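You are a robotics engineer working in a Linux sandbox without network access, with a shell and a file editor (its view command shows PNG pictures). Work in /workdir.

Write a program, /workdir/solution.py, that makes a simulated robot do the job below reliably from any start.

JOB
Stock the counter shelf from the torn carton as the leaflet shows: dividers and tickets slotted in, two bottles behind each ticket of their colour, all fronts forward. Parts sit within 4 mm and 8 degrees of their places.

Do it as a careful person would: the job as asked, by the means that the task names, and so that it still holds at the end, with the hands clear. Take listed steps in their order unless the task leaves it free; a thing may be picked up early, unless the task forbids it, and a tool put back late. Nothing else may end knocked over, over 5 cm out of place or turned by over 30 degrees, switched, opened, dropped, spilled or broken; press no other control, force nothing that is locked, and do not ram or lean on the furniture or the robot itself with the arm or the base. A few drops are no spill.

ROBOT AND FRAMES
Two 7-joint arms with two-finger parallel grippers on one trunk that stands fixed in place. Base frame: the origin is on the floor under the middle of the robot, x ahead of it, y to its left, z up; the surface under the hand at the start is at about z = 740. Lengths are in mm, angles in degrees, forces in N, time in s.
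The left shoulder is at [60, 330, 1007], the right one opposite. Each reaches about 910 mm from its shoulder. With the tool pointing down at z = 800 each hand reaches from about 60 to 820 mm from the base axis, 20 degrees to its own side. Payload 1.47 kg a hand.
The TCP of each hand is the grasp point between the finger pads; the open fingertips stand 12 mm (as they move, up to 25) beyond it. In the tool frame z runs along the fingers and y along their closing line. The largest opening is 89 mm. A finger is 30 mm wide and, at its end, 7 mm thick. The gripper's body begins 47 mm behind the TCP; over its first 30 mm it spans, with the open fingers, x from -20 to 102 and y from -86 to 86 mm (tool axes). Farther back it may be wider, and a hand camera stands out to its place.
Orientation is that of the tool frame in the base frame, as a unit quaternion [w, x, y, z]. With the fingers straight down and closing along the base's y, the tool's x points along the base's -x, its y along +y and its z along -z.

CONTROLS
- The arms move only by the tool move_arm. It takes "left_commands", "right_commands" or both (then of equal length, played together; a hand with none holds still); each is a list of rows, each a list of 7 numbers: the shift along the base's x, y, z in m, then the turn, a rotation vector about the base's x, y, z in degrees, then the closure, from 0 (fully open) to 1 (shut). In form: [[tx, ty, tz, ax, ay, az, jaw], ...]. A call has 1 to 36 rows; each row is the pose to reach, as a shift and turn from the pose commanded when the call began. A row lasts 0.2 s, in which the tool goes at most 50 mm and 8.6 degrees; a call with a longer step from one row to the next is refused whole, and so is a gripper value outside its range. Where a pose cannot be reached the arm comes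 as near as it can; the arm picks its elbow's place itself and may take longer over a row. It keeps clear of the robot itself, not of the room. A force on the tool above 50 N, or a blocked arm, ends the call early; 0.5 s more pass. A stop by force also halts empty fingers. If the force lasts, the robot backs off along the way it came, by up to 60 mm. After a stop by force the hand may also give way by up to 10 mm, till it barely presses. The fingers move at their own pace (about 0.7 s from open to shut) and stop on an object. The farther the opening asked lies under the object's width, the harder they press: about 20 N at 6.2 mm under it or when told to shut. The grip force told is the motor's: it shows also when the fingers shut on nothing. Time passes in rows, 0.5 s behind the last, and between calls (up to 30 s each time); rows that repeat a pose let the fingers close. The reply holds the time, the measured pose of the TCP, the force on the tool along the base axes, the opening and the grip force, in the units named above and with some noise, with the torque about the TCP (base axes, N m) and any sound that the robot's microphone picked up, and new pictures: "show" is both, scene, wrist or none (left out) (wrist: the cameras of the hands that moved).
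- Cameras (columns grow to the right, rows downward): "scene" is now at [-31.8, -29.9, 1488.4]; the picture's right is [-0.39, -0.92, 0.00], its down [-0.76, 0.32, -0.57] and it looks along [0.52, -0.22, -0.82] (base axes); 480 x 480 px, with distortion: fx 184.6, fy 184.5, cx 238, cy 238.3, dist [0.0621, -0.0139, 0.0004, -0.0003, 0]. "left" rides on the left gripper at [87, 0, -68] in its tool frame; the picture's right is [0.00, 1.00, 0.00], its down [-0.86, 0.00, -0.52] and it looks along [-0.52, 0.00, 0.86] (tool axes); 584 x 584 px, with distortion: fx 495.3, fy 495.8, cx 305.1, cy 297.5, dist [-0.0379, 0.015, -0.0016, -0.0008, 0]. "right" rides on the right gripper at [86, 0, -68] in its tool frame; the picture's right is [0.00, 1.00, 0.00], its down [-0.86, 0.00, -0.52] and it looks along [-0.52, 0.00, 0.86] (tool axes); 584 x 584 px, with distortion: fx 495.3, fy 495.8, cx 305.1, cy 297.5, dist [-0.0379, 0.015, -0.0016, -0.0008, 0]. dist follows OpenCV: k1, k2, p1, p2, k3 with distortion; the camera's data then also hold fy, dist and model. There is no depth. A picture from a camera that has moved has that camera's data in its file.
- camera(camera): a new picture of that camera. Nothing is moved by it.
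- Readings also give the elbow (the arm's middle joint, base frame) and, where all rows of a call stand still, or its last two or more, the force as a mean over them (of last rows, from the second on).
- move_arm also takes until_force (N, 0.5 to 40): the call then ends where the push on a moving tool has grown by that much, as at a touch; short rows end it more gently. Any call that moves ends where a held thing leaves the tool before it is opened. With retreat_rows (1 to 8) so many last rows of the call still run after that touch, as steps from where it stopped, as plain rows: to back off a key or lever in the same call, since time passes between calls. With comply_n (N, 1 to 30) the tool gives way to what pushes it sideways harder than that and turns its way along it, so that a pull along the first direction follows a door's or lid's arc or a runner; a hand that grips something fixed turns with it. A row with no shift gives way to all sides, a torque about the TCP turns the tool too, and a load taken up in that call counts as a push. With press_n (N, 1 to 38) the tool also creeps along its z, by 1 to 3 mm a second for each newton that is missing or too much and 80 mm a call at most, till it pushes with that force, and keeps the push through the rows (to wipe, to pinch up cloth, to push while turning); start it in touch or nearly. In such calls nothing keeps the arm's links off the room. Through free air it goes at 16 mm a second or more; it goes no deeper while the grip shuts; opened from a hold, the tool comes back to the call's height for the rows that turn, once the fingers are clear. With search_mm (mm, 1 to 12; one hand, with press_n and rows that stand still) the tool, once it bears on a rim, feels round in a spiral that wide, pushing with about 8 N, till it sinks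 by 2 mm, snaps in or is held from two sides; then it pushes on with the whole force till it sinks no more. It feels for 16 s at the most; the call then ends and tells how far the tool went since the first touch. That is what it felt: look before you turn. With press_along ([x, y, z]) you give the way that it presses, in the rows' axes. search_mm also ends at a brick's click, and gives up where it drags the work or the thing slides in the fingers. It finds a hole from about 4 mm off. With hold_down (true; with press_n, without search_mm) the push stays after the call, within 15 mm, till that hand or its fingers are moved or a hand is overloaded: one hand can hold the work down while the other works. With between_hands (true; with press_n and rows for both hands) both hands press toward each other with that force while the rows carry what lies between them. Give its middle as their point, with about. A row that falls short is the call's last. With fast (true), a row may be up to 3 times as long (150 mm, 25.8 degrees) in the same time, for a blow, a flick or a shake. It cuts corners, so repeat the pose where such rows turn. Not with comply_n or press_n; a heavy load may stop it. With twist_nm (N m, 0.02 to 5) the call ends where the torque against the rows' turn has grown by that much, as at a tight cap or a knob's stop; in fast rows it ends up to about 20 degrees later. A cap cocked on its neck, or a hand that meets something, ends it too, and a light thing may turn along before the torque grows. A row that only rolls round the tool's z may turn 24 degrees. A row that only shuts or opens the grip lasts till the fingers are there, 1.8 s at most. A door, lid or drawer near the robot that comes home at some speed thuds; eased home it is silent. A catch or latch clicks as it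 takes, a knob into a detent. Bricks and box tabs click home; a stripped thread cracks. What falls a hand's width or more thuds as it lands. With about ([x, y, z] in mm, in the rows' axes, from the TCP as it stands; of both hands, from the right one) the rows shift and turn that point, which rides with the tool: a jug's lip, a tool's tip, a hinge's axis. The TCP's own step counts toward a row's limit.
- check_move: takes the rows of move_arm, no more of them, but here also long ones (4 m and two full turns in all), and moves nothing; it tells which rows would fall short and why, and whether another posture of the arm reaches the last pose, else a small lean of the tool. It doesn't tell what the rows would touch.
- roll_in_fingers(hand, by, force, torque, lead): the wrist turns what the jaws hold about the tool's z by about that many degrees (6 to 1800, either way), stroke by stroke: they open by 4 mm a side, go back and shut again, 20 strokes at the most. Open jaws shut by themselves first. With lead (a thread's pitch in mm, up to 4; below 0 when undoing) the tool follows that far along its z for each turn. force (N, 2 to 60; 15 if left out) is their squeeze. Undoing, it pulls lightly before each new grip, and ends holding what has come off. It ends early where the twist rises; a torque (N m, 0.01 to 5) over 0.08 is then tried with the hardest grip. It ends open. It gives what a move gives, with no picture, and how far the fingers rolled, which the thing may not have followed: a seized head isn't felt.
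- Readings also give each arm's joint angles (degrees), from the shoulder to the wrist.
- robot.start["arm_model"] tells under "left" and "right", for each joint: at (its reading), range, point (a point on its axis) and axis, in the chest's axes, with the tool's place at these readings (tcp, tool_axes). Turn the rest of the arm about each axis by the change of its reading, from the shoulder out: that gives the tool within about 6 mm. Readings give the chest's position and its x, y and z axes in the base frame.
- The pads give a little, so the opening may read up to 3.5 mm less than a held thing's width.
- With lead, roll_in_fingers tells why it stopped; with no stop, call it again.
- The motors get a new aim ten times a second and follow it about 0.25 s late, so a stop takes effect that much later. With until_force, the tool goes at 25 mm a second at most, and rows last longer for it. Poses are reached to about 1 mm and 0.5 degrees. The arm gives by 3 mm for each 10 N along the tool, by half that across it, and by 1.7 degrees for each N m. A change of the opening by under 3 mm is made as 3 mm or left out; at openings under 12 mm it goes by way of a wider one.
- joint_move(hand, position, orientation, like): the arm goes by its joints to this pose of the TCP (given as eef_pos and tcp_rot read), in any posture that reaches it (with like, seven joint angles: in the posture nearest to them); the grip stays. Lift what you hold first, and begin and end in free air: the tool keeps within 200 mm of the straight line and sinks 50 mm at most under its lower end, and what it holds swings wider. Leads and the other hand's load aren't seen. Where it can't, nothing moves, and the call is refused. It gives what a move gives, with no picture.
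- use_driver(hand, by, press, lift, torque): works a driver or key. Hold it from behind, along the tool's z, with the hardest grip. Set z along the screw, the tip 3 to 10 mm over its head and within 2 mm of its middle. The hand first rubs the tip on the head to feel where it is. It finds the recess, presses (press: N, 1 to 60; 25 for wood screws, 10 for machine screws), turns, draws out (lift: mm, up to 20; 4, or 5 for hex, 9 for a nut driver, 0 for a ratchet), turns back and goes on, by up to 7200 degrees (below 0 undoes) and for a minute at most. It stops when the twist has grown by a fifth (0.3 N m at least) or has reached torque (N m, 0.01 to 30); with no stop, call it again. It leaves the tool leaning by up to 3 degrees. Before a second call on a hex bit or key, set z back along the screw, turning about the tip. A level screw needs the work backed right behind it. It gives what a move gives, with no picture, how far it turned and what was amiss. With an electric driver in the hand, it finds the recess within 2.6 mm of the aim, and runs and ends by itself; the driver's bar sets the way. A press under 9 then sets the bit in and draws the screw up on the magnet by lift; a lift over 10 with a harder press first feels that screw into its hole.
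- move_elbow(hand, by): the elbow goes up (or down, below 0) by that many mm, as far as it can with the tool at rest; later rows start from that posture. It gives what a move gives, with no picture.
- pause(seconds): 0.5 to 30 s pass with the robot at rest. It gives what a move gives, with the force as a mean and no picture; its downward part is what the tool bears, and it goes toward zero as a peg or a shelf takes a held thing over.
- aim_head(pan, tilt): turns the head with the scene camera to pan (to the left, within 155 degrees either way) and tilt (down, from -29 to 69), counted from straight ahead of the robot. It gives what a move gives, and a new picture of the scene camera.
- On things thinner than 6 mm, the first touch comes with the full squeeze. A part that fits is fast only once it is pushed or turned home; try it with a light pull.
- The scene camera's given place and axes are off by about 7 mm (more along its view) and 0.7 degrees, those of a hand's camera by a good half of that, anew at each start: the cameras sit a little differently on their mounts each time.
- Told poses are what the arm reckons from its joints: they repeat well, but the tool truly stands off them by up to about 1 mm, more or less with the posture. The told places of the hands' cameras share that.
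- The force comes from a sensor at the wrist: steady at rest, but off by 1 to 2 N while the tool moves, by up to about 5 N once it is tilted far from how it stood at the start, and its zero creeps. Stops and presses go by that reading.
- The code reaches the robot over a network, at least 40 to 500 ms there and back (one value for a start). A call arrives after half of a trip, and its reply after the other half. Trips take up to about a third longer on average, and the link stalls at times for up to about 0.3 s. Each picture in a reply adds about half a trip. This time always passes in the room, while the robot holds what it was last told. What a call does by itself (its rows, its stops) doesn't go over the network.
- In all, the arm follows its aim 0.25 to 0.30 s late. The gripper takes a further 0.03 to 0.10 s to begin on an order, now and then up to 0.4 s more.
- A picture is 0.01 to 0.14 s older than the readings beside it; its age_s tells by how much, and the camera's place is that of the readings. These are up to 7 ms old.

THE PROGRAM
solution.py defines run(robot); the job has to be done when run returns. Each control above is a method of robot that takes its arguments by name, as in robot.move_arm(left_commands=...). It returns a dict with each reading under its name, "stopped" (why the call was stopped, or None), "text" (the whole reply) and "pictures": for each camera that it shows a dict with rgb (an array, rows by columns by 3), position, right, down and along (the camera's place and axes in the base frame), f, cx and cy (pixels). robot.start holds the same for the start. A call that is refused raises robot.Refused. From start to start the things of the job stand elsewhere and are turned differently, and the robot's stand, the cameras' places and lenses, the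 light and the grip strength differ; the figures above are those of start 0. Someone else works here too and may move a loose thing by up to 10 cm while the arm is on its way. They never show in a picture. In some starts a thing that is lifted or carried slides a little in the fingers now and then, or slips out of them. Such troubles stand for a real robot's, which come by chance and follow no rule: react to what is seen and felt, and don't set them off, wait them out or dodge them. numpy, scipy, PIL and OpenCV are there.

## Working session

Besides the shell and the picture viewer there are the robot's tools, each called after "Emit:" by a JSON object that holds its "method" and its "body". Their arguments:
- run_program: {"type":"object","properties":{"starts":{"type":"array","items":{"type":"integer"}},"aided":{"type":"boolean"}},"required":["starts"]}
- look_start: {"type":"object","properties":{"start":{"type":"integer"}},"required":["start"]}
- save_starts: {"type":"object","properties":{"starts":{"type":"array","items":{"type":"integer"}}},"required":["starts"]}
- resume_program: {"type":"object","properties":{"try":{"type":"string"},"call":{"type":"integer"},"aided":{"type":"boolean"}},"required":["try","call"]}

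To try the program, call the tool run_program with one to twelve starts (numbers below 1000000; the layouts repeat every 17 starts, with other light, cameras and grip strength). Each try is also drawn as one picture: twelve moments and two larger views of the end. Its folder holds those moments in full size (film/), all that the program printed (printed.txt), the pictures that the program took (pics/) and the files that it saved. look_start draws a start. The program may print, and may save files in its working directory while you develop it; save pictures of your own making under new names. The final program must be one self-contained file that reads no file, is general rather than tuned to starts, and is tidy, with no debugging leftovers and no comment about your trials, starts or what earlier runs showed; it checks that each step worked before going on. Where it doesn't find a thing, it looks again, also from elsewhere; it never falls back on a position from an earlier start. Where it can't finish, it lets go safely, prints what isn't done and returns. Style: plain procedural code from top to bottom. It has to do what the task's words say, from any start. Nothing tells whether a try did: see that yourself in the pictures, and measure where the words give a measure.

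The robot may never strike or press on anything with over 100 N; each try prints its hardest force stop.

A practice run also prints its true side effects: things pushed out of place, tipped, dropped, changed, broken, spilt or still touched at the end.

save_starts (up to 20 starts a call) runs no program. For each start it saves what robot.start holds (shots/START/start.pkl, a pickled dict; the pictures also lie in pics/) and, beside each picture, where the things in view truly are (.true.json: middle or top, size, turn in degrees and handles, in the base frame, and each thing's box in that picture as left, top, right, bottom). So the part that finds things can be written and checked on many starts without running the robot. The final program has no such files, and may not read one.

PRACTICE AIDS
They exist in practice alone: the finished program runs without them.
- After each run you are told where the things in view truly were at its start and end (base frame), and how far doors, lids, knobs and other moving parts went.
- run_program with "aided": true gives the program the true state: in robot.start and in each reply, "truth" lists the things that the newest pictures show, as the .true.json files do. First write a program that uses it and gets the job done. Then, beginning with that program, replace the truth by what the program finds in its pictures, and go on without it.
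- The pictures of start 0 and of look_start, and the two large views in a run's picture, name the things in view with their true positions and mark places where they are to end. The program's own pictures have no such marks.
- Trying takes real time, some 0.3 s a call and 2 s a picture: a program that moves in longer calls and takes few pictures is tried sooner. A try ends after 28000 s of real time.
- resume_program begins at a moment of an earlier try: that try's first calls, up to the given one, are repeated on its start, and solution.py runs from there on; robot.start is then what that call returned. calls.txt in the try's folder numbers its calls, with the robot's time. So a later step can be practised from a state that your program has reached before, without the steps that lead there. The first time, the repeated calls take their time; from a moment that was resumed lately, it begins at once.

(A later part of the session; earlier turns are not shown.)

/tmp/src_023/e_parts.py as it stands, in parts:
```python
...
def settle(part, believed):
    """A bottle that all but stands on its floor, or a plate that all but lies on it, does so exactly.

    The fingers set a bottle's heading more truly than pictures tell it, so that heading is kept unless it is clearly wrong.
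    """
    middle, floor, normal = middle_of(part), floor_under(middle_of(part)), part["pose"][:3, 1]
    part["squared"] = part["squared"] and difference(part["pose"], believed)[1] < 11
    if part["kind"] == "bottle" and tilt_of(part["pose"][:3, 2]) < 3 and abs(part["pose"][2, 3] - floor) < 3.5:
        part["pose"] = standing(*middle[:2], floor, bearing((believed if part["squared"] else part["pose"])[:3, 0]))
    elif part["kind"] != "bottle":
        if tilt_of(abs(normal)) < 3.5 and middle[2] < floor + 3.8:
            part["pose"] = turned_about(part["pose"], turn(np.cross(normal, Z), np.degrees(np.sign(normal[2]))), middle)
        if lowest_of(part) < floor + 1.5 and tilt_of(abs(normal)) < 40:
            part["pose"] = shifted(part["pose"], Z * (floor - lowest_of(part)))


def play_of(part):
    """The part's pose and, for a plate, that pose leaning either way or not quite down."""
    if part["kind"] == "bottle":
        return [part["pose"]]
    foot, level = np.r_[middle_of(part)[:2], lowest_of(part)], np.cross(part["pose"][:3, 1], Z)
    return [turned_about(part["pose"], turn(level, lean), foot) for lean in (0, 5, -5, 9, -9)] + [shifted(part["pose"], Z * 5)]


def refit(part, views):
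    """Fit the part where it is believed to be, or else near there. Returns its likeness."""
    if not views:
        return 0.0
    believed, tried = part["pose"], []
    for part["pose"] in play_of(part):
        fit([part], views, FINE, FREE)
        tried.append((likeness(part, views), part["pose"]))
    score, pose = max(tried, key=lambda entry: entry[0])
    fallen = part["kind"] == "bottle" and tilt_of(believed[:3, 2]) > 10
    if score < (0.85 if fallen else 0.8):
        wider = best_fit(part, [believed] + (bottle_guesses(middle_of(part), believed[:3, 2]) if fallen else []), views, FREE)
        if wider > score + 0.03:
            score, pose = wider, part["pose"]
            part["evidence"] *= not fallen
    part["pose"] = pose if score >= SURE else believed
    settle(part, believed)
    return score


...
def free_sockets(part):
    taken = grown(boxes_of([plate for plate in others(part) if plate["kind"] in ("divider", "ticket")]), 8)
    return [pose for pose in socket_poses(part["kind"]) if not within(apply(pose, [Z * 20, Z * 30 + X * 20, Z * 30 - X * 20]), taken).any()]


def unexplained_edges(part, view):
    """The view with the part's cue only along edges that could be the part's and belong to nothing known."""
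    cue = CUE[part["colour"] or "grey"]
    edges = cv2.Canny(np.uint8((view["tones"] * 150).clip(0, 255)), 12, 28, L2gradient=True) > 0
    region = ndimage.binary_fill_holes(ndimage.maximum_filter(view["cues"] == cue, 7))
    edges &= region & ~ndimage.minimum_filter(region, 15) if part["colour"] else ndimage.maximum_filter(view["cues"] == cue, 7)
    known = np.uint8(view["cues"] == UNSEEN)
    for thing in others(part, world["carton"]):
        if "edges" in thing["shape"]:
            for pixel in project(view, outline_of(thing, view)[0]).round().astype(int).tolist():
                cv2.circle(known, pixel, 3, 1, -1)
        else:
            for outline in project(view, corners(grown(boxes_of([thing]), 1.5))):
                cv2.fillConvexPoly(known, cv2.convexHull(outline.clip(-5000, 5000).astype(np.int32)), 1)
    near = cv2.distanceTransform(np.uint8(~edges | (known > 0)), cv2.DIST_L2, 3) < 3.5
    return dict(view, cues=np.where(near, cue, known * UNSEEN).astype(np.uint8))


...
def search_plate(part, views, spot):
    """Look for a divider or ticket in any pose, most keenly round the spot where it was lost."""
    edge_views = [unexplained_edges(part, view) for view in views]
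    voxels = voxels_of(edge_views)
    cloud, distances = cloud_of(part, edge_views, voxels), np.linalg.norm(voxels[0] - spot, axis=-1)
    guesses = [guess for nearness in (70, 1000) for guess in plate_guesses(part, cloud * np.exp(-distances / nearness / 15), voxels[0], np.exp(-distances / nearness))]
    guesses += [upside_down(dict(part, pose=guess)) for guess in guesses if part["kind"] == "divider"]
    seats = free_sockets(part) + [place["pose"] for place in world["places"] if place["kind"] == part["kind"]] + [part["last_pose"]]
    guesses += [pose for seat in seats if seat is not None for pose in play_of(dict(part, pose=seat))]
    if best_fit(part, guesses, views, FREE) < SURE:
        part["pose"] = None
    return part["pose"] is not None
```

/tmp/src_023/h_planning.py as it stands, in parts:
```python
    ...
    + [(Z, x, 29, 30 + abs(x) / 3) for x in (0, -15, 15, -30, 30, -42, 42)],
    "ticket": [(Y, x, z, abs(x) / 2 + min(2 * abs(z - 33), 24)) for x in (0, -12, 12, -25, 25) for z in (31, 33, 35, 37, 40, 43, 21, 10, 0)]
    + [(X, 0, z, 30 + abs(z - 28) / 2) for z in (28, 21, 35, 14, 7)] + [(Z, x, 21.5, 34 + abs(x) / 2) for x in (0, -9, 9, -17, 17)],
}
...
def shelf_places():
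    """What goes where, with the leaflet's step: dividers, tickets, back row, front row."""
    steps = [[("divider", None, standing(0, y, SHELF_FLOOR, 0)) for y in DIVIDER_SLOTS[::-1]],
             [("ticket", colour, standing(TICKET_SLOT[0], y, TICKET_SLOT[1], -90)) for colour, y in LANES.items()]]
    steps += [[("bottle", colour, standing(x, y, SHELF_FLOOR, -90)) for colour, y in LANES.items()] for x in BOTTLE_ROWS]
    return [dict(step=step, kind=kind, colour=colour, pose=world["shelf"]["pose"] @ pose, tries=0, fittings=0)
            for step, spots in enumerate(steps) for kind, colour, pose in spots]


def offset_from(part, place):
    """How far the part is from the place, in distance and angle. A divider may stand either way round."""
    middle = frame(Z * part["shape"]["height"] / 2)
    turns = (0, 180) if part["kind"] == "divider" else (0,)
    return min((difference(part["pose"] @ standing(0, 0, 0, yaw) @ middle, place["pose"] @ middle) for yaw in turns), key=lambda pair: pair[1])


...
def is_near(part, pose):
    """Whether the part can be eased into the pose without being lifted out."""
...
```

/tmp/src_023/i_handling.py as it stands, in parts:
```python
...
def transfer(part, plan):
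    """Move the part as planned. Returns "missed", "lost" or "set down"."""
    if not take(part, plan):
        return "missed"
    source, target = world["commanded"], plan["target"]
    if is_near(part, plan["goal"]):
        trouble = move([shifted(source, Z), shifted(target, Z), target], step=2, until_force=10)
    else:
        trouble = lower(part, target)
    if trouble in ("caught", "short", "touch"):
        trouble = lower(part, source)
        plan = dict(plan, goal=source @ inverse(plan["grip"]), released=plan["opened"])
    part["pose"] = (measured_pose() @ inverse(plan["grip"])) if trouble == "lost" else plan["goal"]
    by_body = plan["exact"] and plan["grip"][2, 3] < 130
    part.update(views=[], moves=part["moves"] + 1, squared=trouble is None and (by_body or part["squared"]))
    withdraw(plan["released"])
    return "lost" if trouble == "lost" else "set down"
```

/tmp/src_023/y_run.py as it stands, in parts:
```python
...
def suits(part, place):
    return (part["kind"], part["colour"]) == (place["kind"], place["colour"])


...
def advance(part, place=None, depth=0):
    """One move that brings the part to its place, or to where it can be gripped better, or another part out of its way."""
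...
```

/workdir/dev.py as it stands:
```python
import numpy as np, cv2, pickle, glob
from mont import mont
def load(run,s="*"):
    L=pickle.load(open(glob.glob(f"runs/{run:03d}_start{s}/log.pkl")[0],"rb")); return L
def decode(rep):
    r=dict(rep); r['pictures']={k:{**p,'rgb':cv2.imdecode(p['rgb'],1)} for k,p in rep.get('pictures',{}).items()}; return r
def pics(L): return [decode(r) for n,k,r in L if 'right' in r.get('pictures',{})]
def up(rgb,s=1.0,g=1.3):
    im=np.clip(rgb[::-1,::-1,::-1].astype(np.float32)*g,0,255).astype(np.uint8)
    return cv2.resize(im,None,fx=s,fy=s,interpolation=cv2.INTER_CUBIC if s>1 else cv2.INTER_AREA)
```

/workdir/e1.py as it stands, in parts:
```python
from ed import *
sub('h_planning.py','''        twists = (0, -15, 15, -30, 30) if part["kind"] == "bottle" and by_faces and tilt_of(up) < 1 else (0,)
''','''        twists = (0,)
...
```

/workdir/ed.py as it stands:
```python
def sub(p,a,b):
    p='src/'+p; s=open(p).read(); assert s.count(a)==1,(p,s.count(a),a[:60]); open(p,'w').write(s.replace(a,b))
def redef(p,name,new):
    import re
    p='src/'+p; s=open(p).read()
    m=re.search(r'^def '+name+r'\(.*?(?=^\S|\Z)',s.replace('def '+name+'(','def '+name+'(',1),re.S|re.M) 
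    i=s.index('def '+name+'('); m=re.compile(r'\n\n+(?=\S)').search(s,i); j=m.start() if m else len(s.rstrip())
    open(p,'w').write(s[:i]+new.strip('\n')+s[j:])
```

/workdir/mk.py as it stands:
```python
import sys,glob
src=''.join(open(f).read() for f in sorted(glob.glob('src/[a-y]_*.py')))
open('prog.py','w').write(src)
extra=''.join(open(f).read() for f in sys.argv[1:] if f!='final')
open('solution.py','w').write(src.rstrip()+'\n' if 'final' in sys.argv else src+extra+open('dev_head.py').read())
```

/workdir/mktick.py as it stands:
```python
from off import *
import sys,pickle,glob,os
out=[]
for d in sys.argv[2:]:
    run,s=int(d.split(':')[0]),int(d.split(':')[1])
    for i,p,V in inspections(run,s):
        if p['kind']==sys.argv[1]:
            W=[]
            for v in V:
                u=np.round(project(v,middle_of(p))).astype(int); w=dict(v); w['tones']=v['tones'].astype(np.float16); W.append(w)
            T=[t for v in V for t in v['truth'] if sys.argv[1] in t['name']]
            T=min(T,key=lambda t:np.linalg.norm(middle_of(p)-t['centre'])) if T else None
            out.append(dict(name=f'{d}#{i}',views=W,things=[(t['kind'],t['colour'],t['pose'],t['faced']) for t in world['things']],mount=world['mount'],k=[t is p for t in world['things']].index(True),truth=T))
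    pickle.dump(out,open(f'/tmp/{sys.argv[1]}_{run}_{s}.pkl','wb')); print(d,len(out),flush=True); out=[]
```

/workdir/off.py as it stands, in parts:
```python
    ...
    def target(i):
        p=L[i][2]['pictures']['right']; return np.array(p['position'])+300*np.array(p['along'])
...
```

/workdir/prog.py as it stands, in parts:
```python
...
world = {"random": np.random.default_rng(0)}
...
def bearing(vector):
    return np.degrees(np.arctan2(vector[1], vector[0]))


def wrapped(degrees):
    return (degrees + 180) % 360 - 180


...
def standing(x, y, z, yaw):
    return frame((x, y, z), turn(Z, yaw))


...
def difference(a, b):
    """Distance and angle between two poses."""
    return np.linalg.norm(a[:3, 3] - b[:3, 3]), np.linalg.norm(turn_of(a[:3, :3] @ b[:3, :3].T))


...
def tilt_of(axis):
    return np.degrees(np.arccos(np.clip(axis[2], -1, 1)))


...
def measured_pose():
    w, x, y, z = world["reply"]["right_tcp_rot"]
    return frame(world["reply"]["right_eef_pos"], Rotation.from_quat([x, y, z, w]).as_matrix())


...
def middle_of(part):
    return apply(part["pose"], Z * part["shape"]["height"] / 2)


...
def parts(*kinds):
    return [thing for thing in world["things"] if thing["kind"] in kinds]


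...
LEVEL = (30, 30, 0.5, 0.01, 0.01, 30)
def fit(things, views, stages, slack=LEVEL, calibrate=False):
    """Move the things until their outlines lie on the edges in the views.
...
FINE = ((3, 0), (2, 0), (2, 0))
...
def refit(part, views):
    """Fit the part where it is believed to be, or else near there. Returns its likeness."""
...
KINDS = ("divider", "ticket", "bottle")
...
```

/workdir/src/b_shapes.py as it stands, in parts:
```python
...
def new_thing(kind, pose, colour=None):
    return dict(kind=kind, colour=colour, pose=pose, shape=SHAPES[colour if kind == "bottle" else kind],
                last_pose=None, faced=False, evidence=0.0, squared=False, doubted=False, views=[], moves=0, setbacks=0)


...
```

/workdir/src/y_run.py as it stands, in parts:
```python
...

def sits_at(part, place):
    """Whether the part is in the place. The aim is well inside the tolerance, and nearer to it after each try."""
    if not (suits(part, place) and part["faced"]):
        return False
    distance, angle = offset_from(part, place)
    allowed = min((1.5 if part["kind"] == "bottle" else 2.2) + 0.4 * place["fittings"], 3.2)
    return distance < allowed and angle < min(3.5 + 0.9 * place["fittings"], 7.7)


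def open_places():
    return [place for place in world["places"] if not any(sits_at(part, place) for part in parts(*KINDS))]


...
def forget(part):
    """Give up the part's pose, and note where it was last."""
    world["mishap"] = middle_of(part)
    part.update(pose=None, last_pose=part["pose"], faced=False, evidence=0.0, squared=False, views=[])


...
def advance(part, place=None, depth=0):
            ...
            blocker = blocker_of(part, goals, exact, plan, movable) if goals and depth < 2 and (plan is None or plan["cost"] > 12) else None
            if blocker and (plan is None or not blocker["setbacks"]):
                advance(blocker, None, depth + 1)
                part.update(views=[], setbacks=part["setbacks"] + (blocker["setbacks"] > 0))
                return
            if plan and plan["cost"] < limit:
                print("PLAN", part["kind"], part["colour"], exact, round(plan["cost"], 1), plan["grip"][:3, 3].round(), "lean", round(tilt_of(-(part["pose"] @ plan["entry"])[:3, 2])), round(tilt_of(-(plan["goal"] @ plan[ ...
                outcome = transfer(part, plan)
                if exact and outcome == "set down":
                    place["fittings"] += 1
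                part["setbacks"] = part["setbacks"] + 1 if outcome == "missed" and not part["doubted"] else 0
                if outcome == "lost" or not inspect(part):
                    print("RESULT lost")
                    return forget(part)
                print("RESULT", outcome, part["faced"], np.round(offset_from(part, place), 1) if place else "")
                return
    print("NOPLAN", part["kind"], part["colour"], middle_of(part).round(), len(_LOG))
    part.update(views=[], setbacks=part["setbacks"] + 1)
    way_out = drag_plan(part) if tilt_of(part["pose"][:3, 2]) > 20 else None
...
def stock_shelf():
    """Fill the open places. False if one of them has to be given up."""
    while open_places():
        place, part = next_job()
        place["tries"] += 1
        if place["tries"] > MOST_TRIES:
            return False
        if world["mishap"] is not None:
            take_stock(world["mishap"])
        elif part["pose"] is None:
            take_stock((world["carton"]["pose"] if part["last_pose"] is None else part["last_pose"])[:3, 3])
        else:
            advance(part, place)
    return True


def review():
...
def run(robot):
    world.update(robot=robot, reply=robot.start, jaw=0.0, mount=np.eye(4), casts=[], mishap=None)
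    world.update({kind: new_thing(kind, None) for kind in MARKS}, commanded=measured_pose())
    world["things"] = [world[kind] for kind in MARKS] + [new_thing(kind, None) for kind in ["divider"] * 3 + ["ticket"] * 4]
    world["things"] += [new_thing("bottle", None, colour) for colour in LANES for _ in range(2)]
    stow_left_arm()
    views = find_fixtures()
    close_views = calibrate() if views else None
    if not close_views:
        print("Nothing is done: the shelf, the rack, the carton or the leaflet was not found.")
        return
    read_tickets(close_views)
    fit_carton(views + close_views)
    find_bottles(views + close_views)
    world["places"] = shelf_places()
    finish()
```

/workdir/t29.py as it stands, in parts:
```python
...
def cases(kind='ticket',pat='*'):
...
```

```bash
cd /workdir && cat > t32.py <<'E'
from t29 import *
R={}
for c,p in cases('bottle'):
    t=c['truth']
    if t is None or tilt_of(p['pose'][:3,2])>1 or np.linalg.norm(middle_of(p)-t['centre'])>8: continue
    if not R: print(t)
    inshelf=p['pose'][2,3]>765
    b=p['pose']; res=[]
    for d in (0,7,-7):
        p['pose']=b@standing(0,0,0,d); p['squared']=False
        s=refit(p,c['views']); res.append((wrapped(2*(bearing(p['pose'][:3,0])-t['turn_deg' if 'turn_deg' in t else [k for k in t if 'turn' in k or 'yaw' in k][0]]))/2,s))
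    p['pose']=b@standing(0,0,0,0); fit([p],c['views'],FINE+FINE,LEVEL); lv=wrapped(2*(bearing(p['pose'][:3,0])-t[[k for k in t if 'turn' in k or 'yaw' in k][0]]))/2
    R.setdefault((p['colour'],inshelf),[]).append([r[0] for r in res]+[lv,res[0][1]])
for k in sorted(R): v=np.array(R[k]); print(k,len(v),'rms',np.sqrt((v[:,:4]**2).mean(0)).round(1),'max',abs(v[:,:4]).max(0).round(1),'score',v[:,4].mean().round(2),v[:,4].min().round(2))
E
time python3 t32.py
```

```text
real	0m2.621s
user	0m1.754s
sys	0m0.910s
```

```bash
cd /workdir && sed -i "s/if sys.argv\[1\] in t\['name'\]/if sys.argv[1].replace('bottle','shampoo') in t['name']/" mktick.py && (python3 mktick.py bottle 17:0 17:4 17:9 & python3 mktick.py bottle 21:1 21:5 21:10 ; wait) >/dev/null; time python3 t32.py
```

```text
{'name': 'travel shampoo', 'centre': [506.0, -285.0, 807.0], 'size': [54.0, 32.0, 135.0], 'yaw': 62.0, 'tilt': 0, 'foot_top_z': [740.0, 875.0]}
('black', np.False_) 11 rms [0.8 1.3 1.4 0.7] max [1.7 3.  3.9 1.1] score 0.84 0.81
('black', np.True_) 14 rms [2.4 3.  1.2 2.5] max [5.6 5.6 3.9 5.3] score 0.83 0.79
('blue', np.False_) 17 rms [1.1 2.2 2.1 1.4] max [2.1 7.5 6.5 3.2] score 0.82 0.0
('blue', np.True_) 11 rms [1.9 2.1 1.9 2.3] max [4.2 4.1 4.2 4.6] score 0.86 0.8
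('pink', np.False_) 17 rms [1.3 1.6 1.3 1.4] max [2.7 4.  2.4 3. ] score 0.87 0.82
('pink', np.True_) 15 rms [1.  1.  1.1 1.1] max [2.2 2.2 2.2 2.4] score 0.87 0.83
('yellow', np.False_) 11 rms [0.8 0.8 0.7 0.7] max [1.4 1.6 1.4 1. ] score 0.88 0.84
('yellow', np.True_) 12 rms [1.8 1.8 1.7 2. ] max [2.6 2.7 2.5 3.2] score 0.85 0.82
real	0m16.119s
user	0m15.085s
sys	0m0.831s
```

```bash
cd /workdir && python3 - <<'E'
from ed import *
sub('b_shapes.py','squared=False, doubted=False, views=[], moves=0, setbacks=0)','squared=False, doubted=False, views=[], moves=0, setbacks=0, leeway=0.0)')
sub('e_parts.py','''    part["squared"] = part["squared"] and difference(part["pose"], believed)[1] < 11
''','''    part["squared"] = part["squared"] and abs(wrapped(bearing(part["pose"][:3, 0]) - bearing(believed[:3, 0]))) < 6
''')
sub('e_parts.py','''    believed, tried = part["pose"], []
    for part["pose"] in play_of(part):
''','''    believed, tried = part["pose"], []
    seats = [seat for seat in seats_of(part) if 0.5 < difference(seat, believed)[0] < 12 and difference(seat, believed)[1] < 20]
    for part["pose"] in [pose for start in [believed] + seats for pose in play_of(dict(part, pose=start))]:
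''')
sub('e_parts.py','''def unexplained_edges(''','''def seats_of(part):
    """The poses in which the shelf or the rack could hold the part."""
    seats = [place["pose"] for place in world["places"] if place["kind"] == part["kind"]]
    return seats if part["kind"] == "bottle" else seats + free_sockets(part)


def unexplained_edges(''')
sub('e_parts.py','''    seats = free_sockets(part) + [place["pose"] for place in world["places"] if place["kind"] == part["kind"]] + [part["last_pose"]]
    guesses += [pose for seat in seats if seat''','''    guesses += [pose for seat in seats_of(part) + [part["last_pose"]] if seat''')
sub('h_planning.py','tries=0, fittings=0)','tries=0)')
sub('h_planning.py','(Z, x, 21.5, 34','(Z, x, 21, 34')
sub('h_planning.py','40, 43, 21, 10, 0)','40, 42, 21, 10, 0)')
sub('i_handling.py','''    if is_near(part, plan["goal"]):
        trouble''','''    near = is_near(part, plan["goal"])
    if near:
        trouble''')
sub('i_handling.py','''    part.update(views=[], moves=part["moves"] + 1, squared=trouble is None and (by_body or part["squared"]))
''','''    unslid = trouble is None and abs(measured_pose()[2, 3] - target[2, 3]) < 2
    part.update(views=[], moves=part["moves"] + 1, squared=unslid and (by_body or part["squared"]), leeway=near * min(part["leeway"] + 0.2, 1))
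''')
redef('y_run.py','sits_at','''
def sits_at(part, place):
    """Whether the part is in the place.

    The aim is well inside the tolerance. The part's leeway widens it with each correction, and fully once the part has passed.
    A ticket gets more, as its slot lets it lean by over 7 degrees but never by 8.
    """
    if not (suits(part, place) and part["faced"]):
        return False
    distance, angle = offset_from(part, place)
    return distance < 2.1 + 1.2 * part["leeway"] and angle < 4.3 + (4.7 if part["kind"] == "ticket" else 2.7) * part["leeway"]
''')
sub('y_run.py','squared=False, views=[])','squared=False, views=[], leeway=0.0)')
sub('y_run.py','''                if exact and outcome == "set down":
                    place["fittings"] += 1
''','')
sub('y_run.py','''            advance(part, place)
    return True''','''            advance(part, place)
            if sits_at(part, place):
                part["leeway"] = 1.0
    return True''')
sub('y_run.py','casts=[], mishap=None)','casts=[], places=[], mishap=None)')
E
grep -n fittings -r src mkres.py; python3 mk.py; python3 t29.py v | cut -c1-150 | grep -E "spread mm|spread [2-9]|spread 1[0-9]"; cat mkres.py
```

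```text
mkres.py:13:    for p in world["places"]: p["fittings"] = 2 * any(suits(q, p) and q["pose"] is not None and offset_from(q, p)[0] < 4 for q in parts(*KINDS))
pink 14 spread mm,deg, score, err, off, ang: mean [0.15 0.25 0.93 1.07 0.88 2.06] max [0.8 2.  0.9 1.5 2.3 7.6] min score 0.88
yellow 15 spread mm,deg, score, err, off, ang: mean [0.11 0.24 0.9  1.05 0.97 2.71] max [1.2 1.6 0.9 1.9 2.6 7.8] min score 0.85
blue 15 spread mm,deg, score, err, off, ang: mean [0.13 0.18 0.93 1.16 0.78 1.96] max [1.  0.6 1.  2.2 2.1 7.5] min score 0.91
black 44 spread mm,deg, score, err, off, ang: mean [0.02 0.05 0.91 1.04 1.08 3.07] max [0.3 0.4 0.9 1.8 2.3 7.9] min score 0.81
"""python3 mkres.py run start call [extra code] -> solution.py that goes on from the believed state at that call"""
import sys,base64,pickle,os
from dev import load
run,s,i=map(int,sys.argv[1:4]); L=load(run,s); T,m,c=L[i][2]['state']
T=[(k,col,None if p is None else p.tolist(),bool(f)) for k,col,p,f in T]
open('v/res.py','w').write(f'''
def run(robot):
    world.update(robot=robot, reply=robot.start, jaw=0.0, mount=np.array({m.tolist()}), casts=[], mishap=None)
    world["commanded"] = measured_pose()
    world["things"] = [dict(new_thing(k, None if p is None else np.array(p), col), faced=f, evidence=1.1 * f, squared=f) for k, col, p, f in {T}]
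    for t in world["things"][:4]: world[t["kind"]] = t
    world["places"] = shelf_places()
    for p in world["places"]: p["fittings"] = 2 * any(suits(q, p) and q["pose"] is not None and offset_from(q, p)[0] < 4 for q in parts(*KINDS))
    {sys.argv[4] if len(sys.argv)>4 else ''}
    finish()
''')
os.system('python3 mk.py v/res.py '+' '.join(sys.argv[5:]))
```

```bash
cd /workdir && python3 - <<'E'
s=open('mkres.py').read()
s=s.replace('''    for p in world["places"]: p["fittings"] = 2 * any(suits(q, p) and q["pose"] is not None and offset_from(q, p)[0] < 4 for q in parts(*KINDS))
''','''    for q in parts(*KINDS): q["leeway"] = 1.0 * any(suits(q, p) and q["pose"] is not None and offset_from(q, p)[0] < 4 for p in world["places"])
''')
open('mkres.py','w').write(s)
E
python3 mk.py; rm -f /tmp/bottle_*.pkl
```

```text
(no output)
```

Emit:
{"method": "run_program", "body": {"starts": [106,107,108,109,110,111,112,113,114,115,116,120]}}

```text
start 106: the simulator could not run this start; take another

start 107: the program ran to its end; ended at 1772 s after 528 calls; force stops 0; side effects: none; picture: runs/024_start107/film.png
truly, at the start (base frame, mm): shelf divider middle [585.0, 150.0, 777.0], turned -90.0 degrees; shelf divider middle [585.0, 108.0, 777.0], turned -90.0 degrees; shelf divider middle [585.0, 66.0, 777.0], turned -90.0 degrees; shelf ticket middle [560.0, -22.0, 769.0], turned -90.0 degrees; travel shampoo middle [714.0, -248.0, 807.0], turned 11.0 degrees; travel shampoo middle [323.0, -622.0, 807.0], turned 172.0 degrees; shelf ticket middle [660.0, -22.0, 769.0], turned -90.0 degrees; travel shampoo middle [543.0, -509.0, 812.0], turned 162.0 degrees; travel shampoo middle [383.0, -330.0, 807.0], turned 179.0 degrees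; shelf ticket middle [510.0, -22.0, 769.0], turned -90.0 degrees; travel shampoo middle [594.0, -790.0, 807.0], turned -132.0 degrees; travel shampoo middle [689.0, -606.0, 812.0], turned -35.0 degrees; shelf ticket middle [610.0, -22.0, 769.0], turned -90.0 degrees; travel shampoo middle [411.0, -519.0, 807.0], turned -47.0 degrees; travel shampoo middle [405.0, -446.0, 807.0], turned -174.0 degrees
truly, at the end (base frame, mm): shelf divider middle [565.0, -319.0, 799.0], turned -90.0 degrees; shelf divider middle [565.0, -249.0, 799.0], turned -90.0 degrees; shelf divider middle [566.0, -180.0, 799.0], turned -90.0 degrees; shelf ticket middle [489.0, -144.0, 781.0], turned -90.0 degrees; travel shampoo middle [588.0, -144.0, 837.0], turned -90.0 degrees; travel shampoo middle [543.0, -145.0, 837.0], turned -90.0 degrees; shelf ticket middle [489.0, -215.0, 781.0], turned -90.0 degrees; travel shampoo middle [542.0, -215.0, 837.0], turned -89.0 degrees; travel shampoo middle [589.0, -215.0, 837.0], turned -89.0 degrees; shelf ticket middle [489.0, -284.0, 781.0], turned -90.0 degrees; travel shampoo middle [543.0, -286.0, 837.0], turned -90.0 degrees; travel shampoo middle [589.0, -284.0, 837.0], turned -90.0 degrees; shelf ticket middle [489.0, -355.0, 781.0], turned -90.0 degrees; travel shampoo middle [543.0, -354.0, 837.0], turned -90.0 degrees; travel shampoo middle [589.0, -356.0, 837.0], turned -91.0 degrees; torn carton middle [601.0, -574.0, 782.0], turned -90.0 degrees

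start 108: the program ran to its end; ended at 1492 s after 417 calls; force stops 0; side effects: none; picture: runs/024_start108/film.png
truly, at the start (base frame, mm): shelf divider middle [585.0, 150.0, 777.0], turned -90.0 degrees; shelf divider middle [585.0, 108.0, 777.0], turned -90.0 degrees; shelf divider middle [585.0, 66.0, 777.0], turned -90.0 degrees; shelf ticket middle [560.0, -22.0, 769.0], turned -90.0 degrees; travel shampoo middle [412.0, -519.0, 807.0], turned 144.0 degrees; travel shampoo middle [643.0, -684.0, 812.0], turned 20.0 degrees; shelf ticket middle [660.0, -22.0, 769.0], turned -90.0 degrees; travel shampoo middle [536.0, -632.0, 812.0], turned 175.0 degrees; travel shampoo middle [684.0, -205.0, 807.0], turned 1.0 degrees; shelf ticket middle [510.0, -22.0, 769.0], turned -90.0 degrees; travel shampoo middle [487.0, -417.0, 807.0], turned 133.0 degrees; travel shampoo middle [696.0, -493.0, 812.0], turned -38.0 degrees; shelf ticket middle [610.0, -22.0, 769.0], turned -90.0 degrees; travel shampoo middle [415.0, -395.0, 807.0], turned -86.0 degrees; travel shampoo middle [700.0, -365.0, 807.0], turned -77.0 degrees
truly, at the end (base frame, mm): shelf divider middle [565.0, -320.0, 799.0], turned -90.0 degrees; shelf divider middle [564.0, -250.0, 799.0], turned -90.0 degrees; shelf divider middle [565.0, -180.0, 799.0], turned -90.0 degrees; shelf ticket middle [490.0, -144.0, 781.0], turned -90.0 degrees; travel shampoo middle [587.0, -146.0, 837.0], turned -91.0 degrees; travel shampoo middle [543.0, -145.0, 837.0], turned -88.0 degrees; shelf ticket middle [489.0, -215.0, 781.0], turned -90.0 degrees; travel shampoo middle [542.0, -215.0, 837.0], turned -92.0 degrees; travel shampoo middle [589.0, -216.0, 837.0], turned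 -91.0 degrees; shelf ticket middle [489.0, -284.0, 781.0], turned -90.0 degrees; travel shampoo middle [588.0, -287.0, 837.0], turned -90.0 degrees; travel shampoo middle [543.0, -285.0, 837.0], turned -90.0 degrees; shelf ticket middle [489.0, -355.0, 781.0], turned -90.0 degrees; travel shampoo middle [543.0, -355.0, 837.0], turned -91.0 degrees; travel shampoo middle [588.0, -355.0, 837.0], turned -91.0 degrees; torn carton middle [609.0, -581.0, 782.0], turned -90.0 degrees

start 109: the program ran to its end; ended at 1730 s after 491 calls; force stops 0; side effects: none; picture: runs/024_start109/film.png
truly, at the start (base frame, mm): shelf divider middle [635.0, 250.0, 777.0], turned -90.0 degrees; shelf divider middle [635.0, 208.0, 777.0], turned -90.0 degrees; shelf divider middle [635.0, 166.0, 777.0], turned -90.0 degrees; shelf ticket middle [610.0, 78.0, 769.0], turned -90.0 degrees; travel shampoo middle [847.0, -424.0, 807.0], turned -81.0 degrees; travel shampoo middle [620.0, -544.0, 812.0], turned -117.0 degrees; shelf ticket middle [710.0, 78.0, 769.0], turned -90.0 degrees; travel shampoo middle [730.0, -420.0, 812.0], turned 50.0 degrees; travel shampoo middle [802.0, -24.0, 807.0], turned -90.0 degrees; shelf ticket middle [560.0, 78.0, 769.0], turned -90.0 degrees; travel shampoo middle [427.0, -205.0, 807.0], turned 99.0 degrees; travel shampoo middle [508.0, -219.0, 807.0], turned -116.0 degrees; shelf ticket middle [660.0, 78.0, 769.0], turned -90.0 degrees; travel shampoo middle [714.0, -551.0, 812.0], turned 175.0 degrees; travel shampoo middle [729.0, -136.0, 807.0], turned 155.0 degrees
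truly, at the end (base frame, mm): shelf divider middle [616.0, -220.0, 799.0], turned -90.0 degrees; shelf divider middle [616.0, -149.0, 799.0], turned -90.0 degrees; shelf divider middle [615.0, -80.0, 799.0], turned -90.0 degrees; shelf ticket middle [539.0, -44.0, 781.0], turned -90.0 degrees; travel shampoo middle [638.0, -45.0, 837.0], turned -89.0 degrees; travel shampoo middle [593.0, -45.0, 837.0], turned -90.0 degrees; shelf ticket middle [539.0, -115.0, 781.0], turned -90.0 degrees; travel shampoo middle [639.0, -113.0, 837.0], turned -87.0 degrees; travel shampoo middle [593.0, -115.0, 837.0], turned -89.0 degrees; shelf ticket middle [539.0, -185.0, 781.0], turned -90.0 degrees; travel shampoo middle [638.0, -184.0, 837.0], turned -89.0 degrees; travel shampoo middle [592.0, -185.0, 837.0], turned -90.0 degrees; shelf ticket middle [539.0, -255.0, 781.0], turned -90.0 degrees; travel shampoo middle [593.0, -256.0, 837.0], turned -90.0 degrees; travel shampoo middle [639.0, -255.0, 837.0], turned -90.0 degrees; torn carton middle [650.0, -494.0, 782.0], turned -90.0 degrees

start 110: the program ran to its end; ended at 3895 s after 1119 calls; force stops 0; side effects: none; picture: runs/024_start110/film.png
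truly, at the start (base frame, mm): shelf divider middle [635.0, 150.0, 777.0], turned -90.0 degrees; shelf divider middle [635.0, 108.0, 777.0], turned -90.0 degrees; shelf divider middle [635.0, 66.0, 777.0], turned -90.0 degrees; shelf ticket middle [610.0, -22.0, 769.0], turned -90.0 degrees; travel shampoo middle [505.0, -276.0, 807.0], turned 32.0 degrees; travel shampoo middle [733.0, -649.0, 812.0], turned -150.0 degrees; shelf ticket middle [710.0, -22.0, 769.0], turned -90.0 degrees; travel shampoo middle [676.0, -499.0, 812.0], turned -23.0 degrees; travel shampoo middle [836.0, -529.0, 807.0], turned -145.0 degrees; shelf ticket middle [560.0, -22.0, 769.0], turned -90.0 degrees; travel shampoo middle [492.0, -394.0, 807.0], turned -92.0 degrees; travel shampoo middle [568.0, -650.0, 812.0], turned -77.0 degrees; shelf ticket middle [660.0, -22.0, 769.0], turned -90.0 degrees; travel shampoo middle [610.0, -778.0, 807.0], turned -128.0 degrees; travel shampoo middle [568.0, -533.0, 812.0], turned -160.0 degrees
truly, at the end (base frame, mm): shelf divider middle [616.0, -320.0, 799.0], turned -90.0 degrees; shelf divider middle [614.0, -250.0, 799.0], turned -90.0 degrees; shelf divider middle [614.0, -180.0, 799.0], turned -90.0 degrees; shelf ticket middle [539.0, -144.0, 781.0], turned -89.0 degrees; travel shampoo middle [638.0, -144.0, 837.0], turned -88.0 degrees; travel shampoo middle [593.0, -145.0, 837.0], turned -89.0 degrees; shelf ticket middle [539.0, -214.0, 781.0], turned -90.0 degrees; travel shampoo middle [639.0, -215.0, 837.0], turned -90.0 degrees; travel shampoo middle [592.0, -215.0, 837.0], turned -89.0 degrees; shelf ticket middle [539.0, -285.0, 781.0], turned -90.0 degrees; travel shampoo middle [639.0, -284.0, 837.0], turned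 -89.0 degrees; travel shampoo middle [582.0, -284.0, 837.0], turned -89.0 degrees; shelf ticket middle [539.0, -355.0, 781.0], turned -90.0 degrees; travel shampoo middle [592.0, -354.0, 837.0], turned -90.0 degrees; travel shampoo middle [639.0, -355.0, 837.0], turned -88.0 degrees; torn carton middle [651.0, -574.0, 782.0], turned -90.0 degrees

start 111: the program ran to its end; ended at 1668 s after 473 calls; force stops 0; side effects: none; picture: runs/024_start111/film.png
truly, at the start (base frame, mm): shelf divider middle [635.0, 150.0, 777.0], turned -90.0 degrees; shelf divider middle [635.0, 108.0, 777.0], turned -90.0 degrees; shelf divider middle [635.0, 66.0, 777.0], turned -90.0 degrees; shelf ticket middle [610.0, -22.0, 769.0], turned -90.0 degrees; travel shampoo middle [566.0, -779.0, 807.0], turned -114.0 degrees; travel shampoo middle [667.0, -675.0, 812.0], turned -61.0 degrees; shelf ticket middle [710.0, -22.0, 769.0], turned -90.0 degrees; travel shampoo middle [746.0, -273.0, 807.0], turned 30.0 degrees; travel shampoo middle [520.0, -405.0, 807.0], turned 144.0 degrees; shelf ticket middle [560.0, -22.0, 769.0], turned -90.0 degrees; travel shampoo middle [789.0, -512.0, 807.0], turned 109.0 degrees; travel shampoo middle [889.0, -594.0, 807.0], turned -160.0 degrees; shelf ticket middle [660.0, -22.0, 769.0], turned -90.0 degrees; travel shampoo middle [711.0, -506.0, 812.0], turned -92.0 degrees; travel shampoo middle [418.0, -526.0, 807.0], turned -112.0 degrees; torn carton middle [651.0, -574.0, 782.0], turned -90.0 degrees
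truly, at the end (base frame, mm): shelf divider middle [615.0, -319.0, 799.0], turned -90.0 degrees; shelf divider middle [615.0, -249.0, 799.0], turned -90.0 degrees; shelf divider middle [615.0, -179.0, 799.0], turned -90.0 degrees; shelf ticket middle [539.0, -145.0, 781.0], turned -89.0 degrees; travel shampoo middle [592.0, -145.0, 837.0], turned -89.0 degrees; travel shampoo middle [637.0, -145.0, 837.0], turned -90.0 degrees; shelf ticket middle [539.0, -215.0, 781.0], turned -90.0 degrees; travel shampoo middle [638.0, -214.0, 837.0], turned -90.0 degrees; travel shampoo middle [592.0, -215.0, 837.0], turned -90.0 degrees; shelf ticket middle [539.0, -285.0, 781.0], turned -90.0 degrees; travel shampoo middle [639.0, -284.0, 837.0], turned -90.0 degrees; travel shampoo middle [594.0, -284.0, 837.0], turned -90.0 degrees; shelf ticket middle [539.0, -355.0, 781.0], turned -90.0 degrees; travel shampoo middle [638.0, -354.0, 837.0], turned -91.0 degrees; travel shampoo middle [592.0, -354.0, 837.0], turned -91.0 degrees; torn carton middle [650.0, -574.0, 782.0], turned -90.0 degrees

start 112: the program ran to its end; ended at 968 s after 285 calls; force stops 0; side effects: none; picture: runs/024_start112/film.png
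truly, at the start (base frame, mm): shelf divider middle [635.0, 100.0, 777.0], turned -90.0 degrees; shelf divider middle [635.0, 58.0, 777.0], turned -90.0 degrees; shelf divider middle [635.0, 16.0, 777.0], turned -90.0 degrees; shelf ticket middle [610.0, -72.0, 769.0], turned -90.0 degrees; travel shampoo middle [751.0, -333.0, 807.0], turned -89.0 degrees; travel shampoo middle [511.0, -481.0, 807.0], turned -42.0 degrees; shelf ticket middle [710.0, -72.0, 769.0], turned -90.0 degrees; travel shampoo middle [694.0, -628.0, 812.0], turned -131.0 degrees; travel shampoo middle [548.0, -817.0, 807.0], turned 11.0 degrees; shelf ticket middle [560.0, -72.0, 769.0], turned -90.0 degrees; travel shampoo middle [792.0, -554.0, 807.0], turned -80.0 degrees; travel shampoo middle [433.0, -623.0, 807.0], turned 76.0 degrees; shelf ticket middle [660.0, -72.0, 769.0], turned -90.0 degrees; travel shampoo middle [619.0, -554.0, 812.0], turned -21.0 degrees; travel shampoo middle [890.0, -599.0, 807.0], turned -29.0 degrees
truly, at the end (base frame, mm): shelf divider middle [635.0, 100.0, 777.0], turned -90.0 degrees; shelf divider middle [635.0, 58.0, 777.0], turned -90.0 degrees; shelf divider middle [615.0, -229.0, 799.0], turned -90.0 degrees; shelf ticket middle [610.0, -72.0, 769.0], turned -90.0 degrees; travel shampoo middle [751.0, -333.0, 807.0], turned -89.0 degrees; travel shampoo middle [511.0, -481.0, 807.0], turned -42.0 degrees; shelf ticket middle [710.0, -72.0, 769.0], turned -90.0 degrees; travel shampoo middle [694.0, -628.0, 812.0], turned -131.0 degrees; travel shampoo middle [548.0, -817.0, 807.0], turned 11.0 degrees; shelf ticket middle [560.0, -72.0, 769.0], turned -90.0 degrees; travel shampoo middle [792.0, -554.0, 807.0], turned -80.0 degrees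; travel shampoo middle [433.0, -623.0, 807.0], turned 76.0 degrees; shelf ticket middle [660.0, -72.0, 769.0], turned -90.0 degrees; travel shampoo middle [619.0, -554.0, 812.0], turned -21.0 degrees; travel shampoo middle [890.0, -599.0, 807.0], turned -29.0 degrees

start 113: the simulator could not run this start; take another

start 114: the program did not end by itself; ended at 789 s after 268 calls; force stops 1, the hardest at 68 N; side effects: none; picture: runs/024_start114/film.png
truly, at the start (base frame, mm): shelf divider middle [585.0, 150.0, 777.0], turned -90.0 degrees; shelf divider middle [585.0, 108.0, 777.0], turned -90.0 degrees; shelf divider middle [585.0, 66.0, 777.0], turned -90.0 degrees; shelf ticket middle [560.0, -22.0, 769.0], turned -90.0 degrees; travel shampoo middle [750.0, -560.0, 807.0], turned 172.0 degrees; travel shampoo middle [382.0, -310.0, 807.0], turned 89.0 degrees; shelf ticket middle [660.0, -22.0, 769.0], turned -90.0 degrees; travel shampoo middle [716.0, -372.0, 807.0], turned -21.0 degrees; travel shampoo middle [527.0, -489.0, 812.0], turned -20.0 degrees; shelf ticket middle [510.0, -22.0, 769.0], turned -90.0 degrees; travel shampoo middle [508.0, -783.0, 807.0], turned -131.0 degrees; travel shampoo middle [776.0, -484.0, 807.0], turned -135.0 degrees; shelf ticket middle [610.0, -22.0, 769.0], turned -90.0 degrees; travel shampoo middle [661.0, -655.0, 812.0], turned -161.0 degrees; travel shampoo middle [695.0, -204.0, 807.0], turned 69.0 degrees
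truly, at the end (base frame, mm): shelf divider middle [565.0, -320.0, 799.0], turned -90.0 degrees; shelf divider middle [565.0, -250.0, 799.0], turned -90.0 degrees; shelf divider middle [565.0, -180.0, 799.0], turned -90.0 degrees; shelf ticket middle [488.0, -145.0, 782.0], turned -90.0 degrees; travel shampoo middle [750.0, -560.0, 807.0], turned 172.0 degrees; travel shampoo middle [305.0, -299.0, 755.0], turned 82.0 degrees; shelf ticket middle [489.0, -214.0, 781.0], turned -90.0 degrees; travel shampoo middle [716.0, -372.0, 807.0], turned -21.0 degrees; travel shampoo middle [527.0, -489.0, 812.0], turned -20.0 degrees; shelf ticket middle [489.0, -285.0, 781.0], turned -90.0 degrees; travel shampoo middle [508.0, -783.0, 807.0], turned -131.0 degrees; travel shampoo middle [776.0, -484.0, 807.0], turned -135.0 degrees; shelf ticket middle [489.0, -354.0, 781.0], turned -90.0 degrees; travel shampoo middle [661.0, -655.0, 812.0], turned -161.0 degrees; travel shampoo middle [695.0, -204.0, 807.0], turned 69.0 degrees; torn carton middle [601.0, -574.0, 782.0], turned -90.0 degrees
-3, 26, 89]  
  #223 t645.5 move_ [488.4, -354.7, 812.2] w4.0 F[1.3, -0.6, 0.1] j[-16, 7, 13, 137, -3, 36, 89]  
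  #224 t646.9 move_ [488.5, -354.7, 812.2] w24.0 F[0.5, -0.6, -0.2] j[-16, 7, 13, 137, -3, 36, 89]  
  #225 t648.9 move_ [488.2, -354.9, 964.5] w24.0 F[0.4, -0.8, -0.4] j[-16, -8, 12, 126, 2, 62, 85]  
  #226 t678.8 move_ [379.6, -463.0, 913.2] w88.8 F[-0.7, -0.1, -1.1] j[-30, -23, -7, 152, 34, 51, 76]  
  #228 t684.6 move_ [633.2, -354.0, 922.2] w88.8 F[1.1, -0.5, -0.1] j[-5, 51, 7, 48, -6, 107, 0]  
  #230 t690.3 move_ [411.3, -221.4, 912.8] w88.8 F[0.2, -0.5, -0.5] j[8, -16, 24, 145, -28, 54, -72]  
RESULT set down True [0.6 0.4]
  #232 t693.8 move_ [270.0, -246.1, 963.5] w88.8 F[-0.2, -0.7, -0.5] j[30, -64, 7, 166, -11, 70, -113]  
  #234 t700.4 move_ [534.2, -309.8, 939.2] w88.8 F[1.1, -0.7, -0.1] j[-8, 28, 13, 84, -4, 98, 6]  
  #236 t706.3 move_ [273.0, -418.1, 938.9] w88.8 F[-1.1, -0.1, -1.5] j[-46, -54, -4, 166, 27, 72, 77]  
  #238 t711.4 move_ [411.0, -396.8, 1057.1] w88.8 F[0.5, -0.8, -0.2] j[-29, -28, 17, 128, 3, 75, 58]  
  #240 t715.8 move_ [473.4, -303.9, 1056.8] w88.8 F[-0.1, -0.7, -0.4] j[-11, -18, 12, 122, 4, 70, -3]  
  #242 t720.5 move_ [399.7, -218.8, 1057.2] w88.8 F[0.3, -0.7, -0.4] j[6, -26, 7, 128, 9, 76, -68]  
  #244 t725.0 move_ [298.3, -269.1, 1056.6] w88.8 F[0.4, -0.7, 0.0] j[21, -42, -7, 137, -1, 90, -137]  
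  #246 t728.4 move_ [450.2, -199.4, 1149.9] w88.8 F[-0.3, -0.5, -0.3] j[25, -17, -2, 106, -7, 84, -137]  
  #248 t732.8 move_ [380.1, 120.4, 1149.1] w88.8 F[0.0, -0.9, -0.2] j[45, 21, 20, 62, -16, 100, -89]  
  #250 t736.2 move_ [450.5, 150.2, 1149.8] w88.8 F[-0.4, -0.4, -0.6] j[47, 31, 15, 47, -17, 96, -63]  
  #252 t739.9 move_ [409.7, -79.7, 1149.5] w88.8 F[0.4, -0.5, -0.3] j[32, -2, 8, 89, -7, 99, -51]  
  #254 t743.1 move_ [380.5, -109.9, 1149.6] w88.8 F[0.5, -0.5, -0.2] j[33, -14, 6, 102, -7, 94, -82]  
  #256 t746.7 move_ [580.5, -108.9, 1149.4] w88.8 F[0.2, -0.4, -0.1] j[26, 23, 1, 57, -10, 100, -94]  
  #258 t750.1 move_ [449.9, -140.0, 1149.5] w88.8 F[0.7, -0.6, -0.2] j[30, -2, 0, 88, -7, 99, -51]  
  #260 t754.3 move_ [600.3, -449.4, 1149.2] w88.8 F[0.2, -0.5, 0.1] j[5, 26, -22, 54, 1, 105, -75]  
  #262 t758.3 move_ [640.7, -539.9, 1149.5] w88.8 F[0.1, -0.8, -0.2] j[-3, 32, -28, 48, 9, 95, -44]  
  #264 t762.0 move_ [560.7, -309.9, 1149.7] w88.8 F[0.6, -0.8, -0.1] j[20, 18, -27, 63, 11, 108, 16]  
  #266 t784.9 move_ [630.0, -329.6, 1149.2] w88.8 F[0.2, -0.4, -0.6] j[12, 31, -32, 47, 25, 108, 61]

start 115: the simulator could not run this start; take another

start 116: the simulator could not run this start; take another

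start 120: the program ran to its end; ended at 1721 s after 515 calls; force stops 0; side effects: none; picture: runs/024_start120/film.png
truly, at the start (base frame, mm): shelf divider middle [585.0, 150.0, 777.0], turned -90.0 degrees; shelf divider middle [585.0, 108.0, 777.0], turned -90.0 degrees; shelf divider middle [585.0, 66.0, 777.0], turned -90.0 degrees; shelf ticket middle [560.0, -22.0, 769.0], turned -90.0 degrees; travel shampoo middle [709.0, -374.0, 807.0], turned 166.0 degrees; travel shampoo middle [574.0, -609.0, 812.0], turned 27.0 degrees; shelf ticket middle [660.0, -22.0, 769.0], turned -90.0 degrees; travel shampoo middle [503.0, -426.0, 808.0], turned 31.0 degrees; travel shampoo middle [377.0, -513.0, 807.0], turned 56.0 degrees; shelf ticket middle [510.0, -22.0, 769.0], turned -90.0 degrees; travel shampoo middle [834.0, -491.0, 807.0], turned -31.0 degrees; travel shampoo middle [658.0, -642.0, 812.0], turned 106.0 degrees; shelf ticket middle [610.0, -22.0, 769.0], turned -90.0 degrees; travel shampoo middle [696.0, -295.0, 807.0], turned -118.0 degrees; travel shampoo middle [680.0, -213.0, 807.0], turned -85.0 degrees
truly, at the end (base frame, mm): shelf divider middle [564.0, -320.0, 799.0], turned -90.0 degrees; shelf divider middle [564.0, -250.0, 799.0], turned -90.0 degrees; shelf divider middle [564.0, -180.0, 799.0], turned -90.0 degrees; shelf ticket middle [489.0, -145.0, 781.0], turned -90.0 degrees; travel shampoo middle [588.0, -143.0, 837.0], turned -89.0 degrees; travel shampoo middle [543.0, -145.0, 837.0], turned -88.0 degrees; shelf ticket middle [489.0, -215.0, 781.0], turned -90.0 degrees; travel shampoo middle [543.0, -215.0, 837.0], turned -86.0 degrees; travel shampoo middle [588.0, -213.0, 837.0], turned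 -90.0 degrees; shelf ticket middle [489.0, -286.0, 781.0], turned -90.0 degrees; travel shampoo middle [587.0, -285.0, 837.0], turned -91.0 degrees; travel shampoo middle [543.0, -285.0, 837.0], turned -89.0 degrees; shelf ticket middle [489.0, -355.0, 781.0], turned -90.0 degrees; travel shampoo middle [589.0, -354.0, 837.0], turned -89.0 degrees; travel shampoo middle [542.0, -353.0, 837.0], turned -89.0 degrees; torn carton middle [593.0, -577.0, 782.0], turned -91.0 degrees
```

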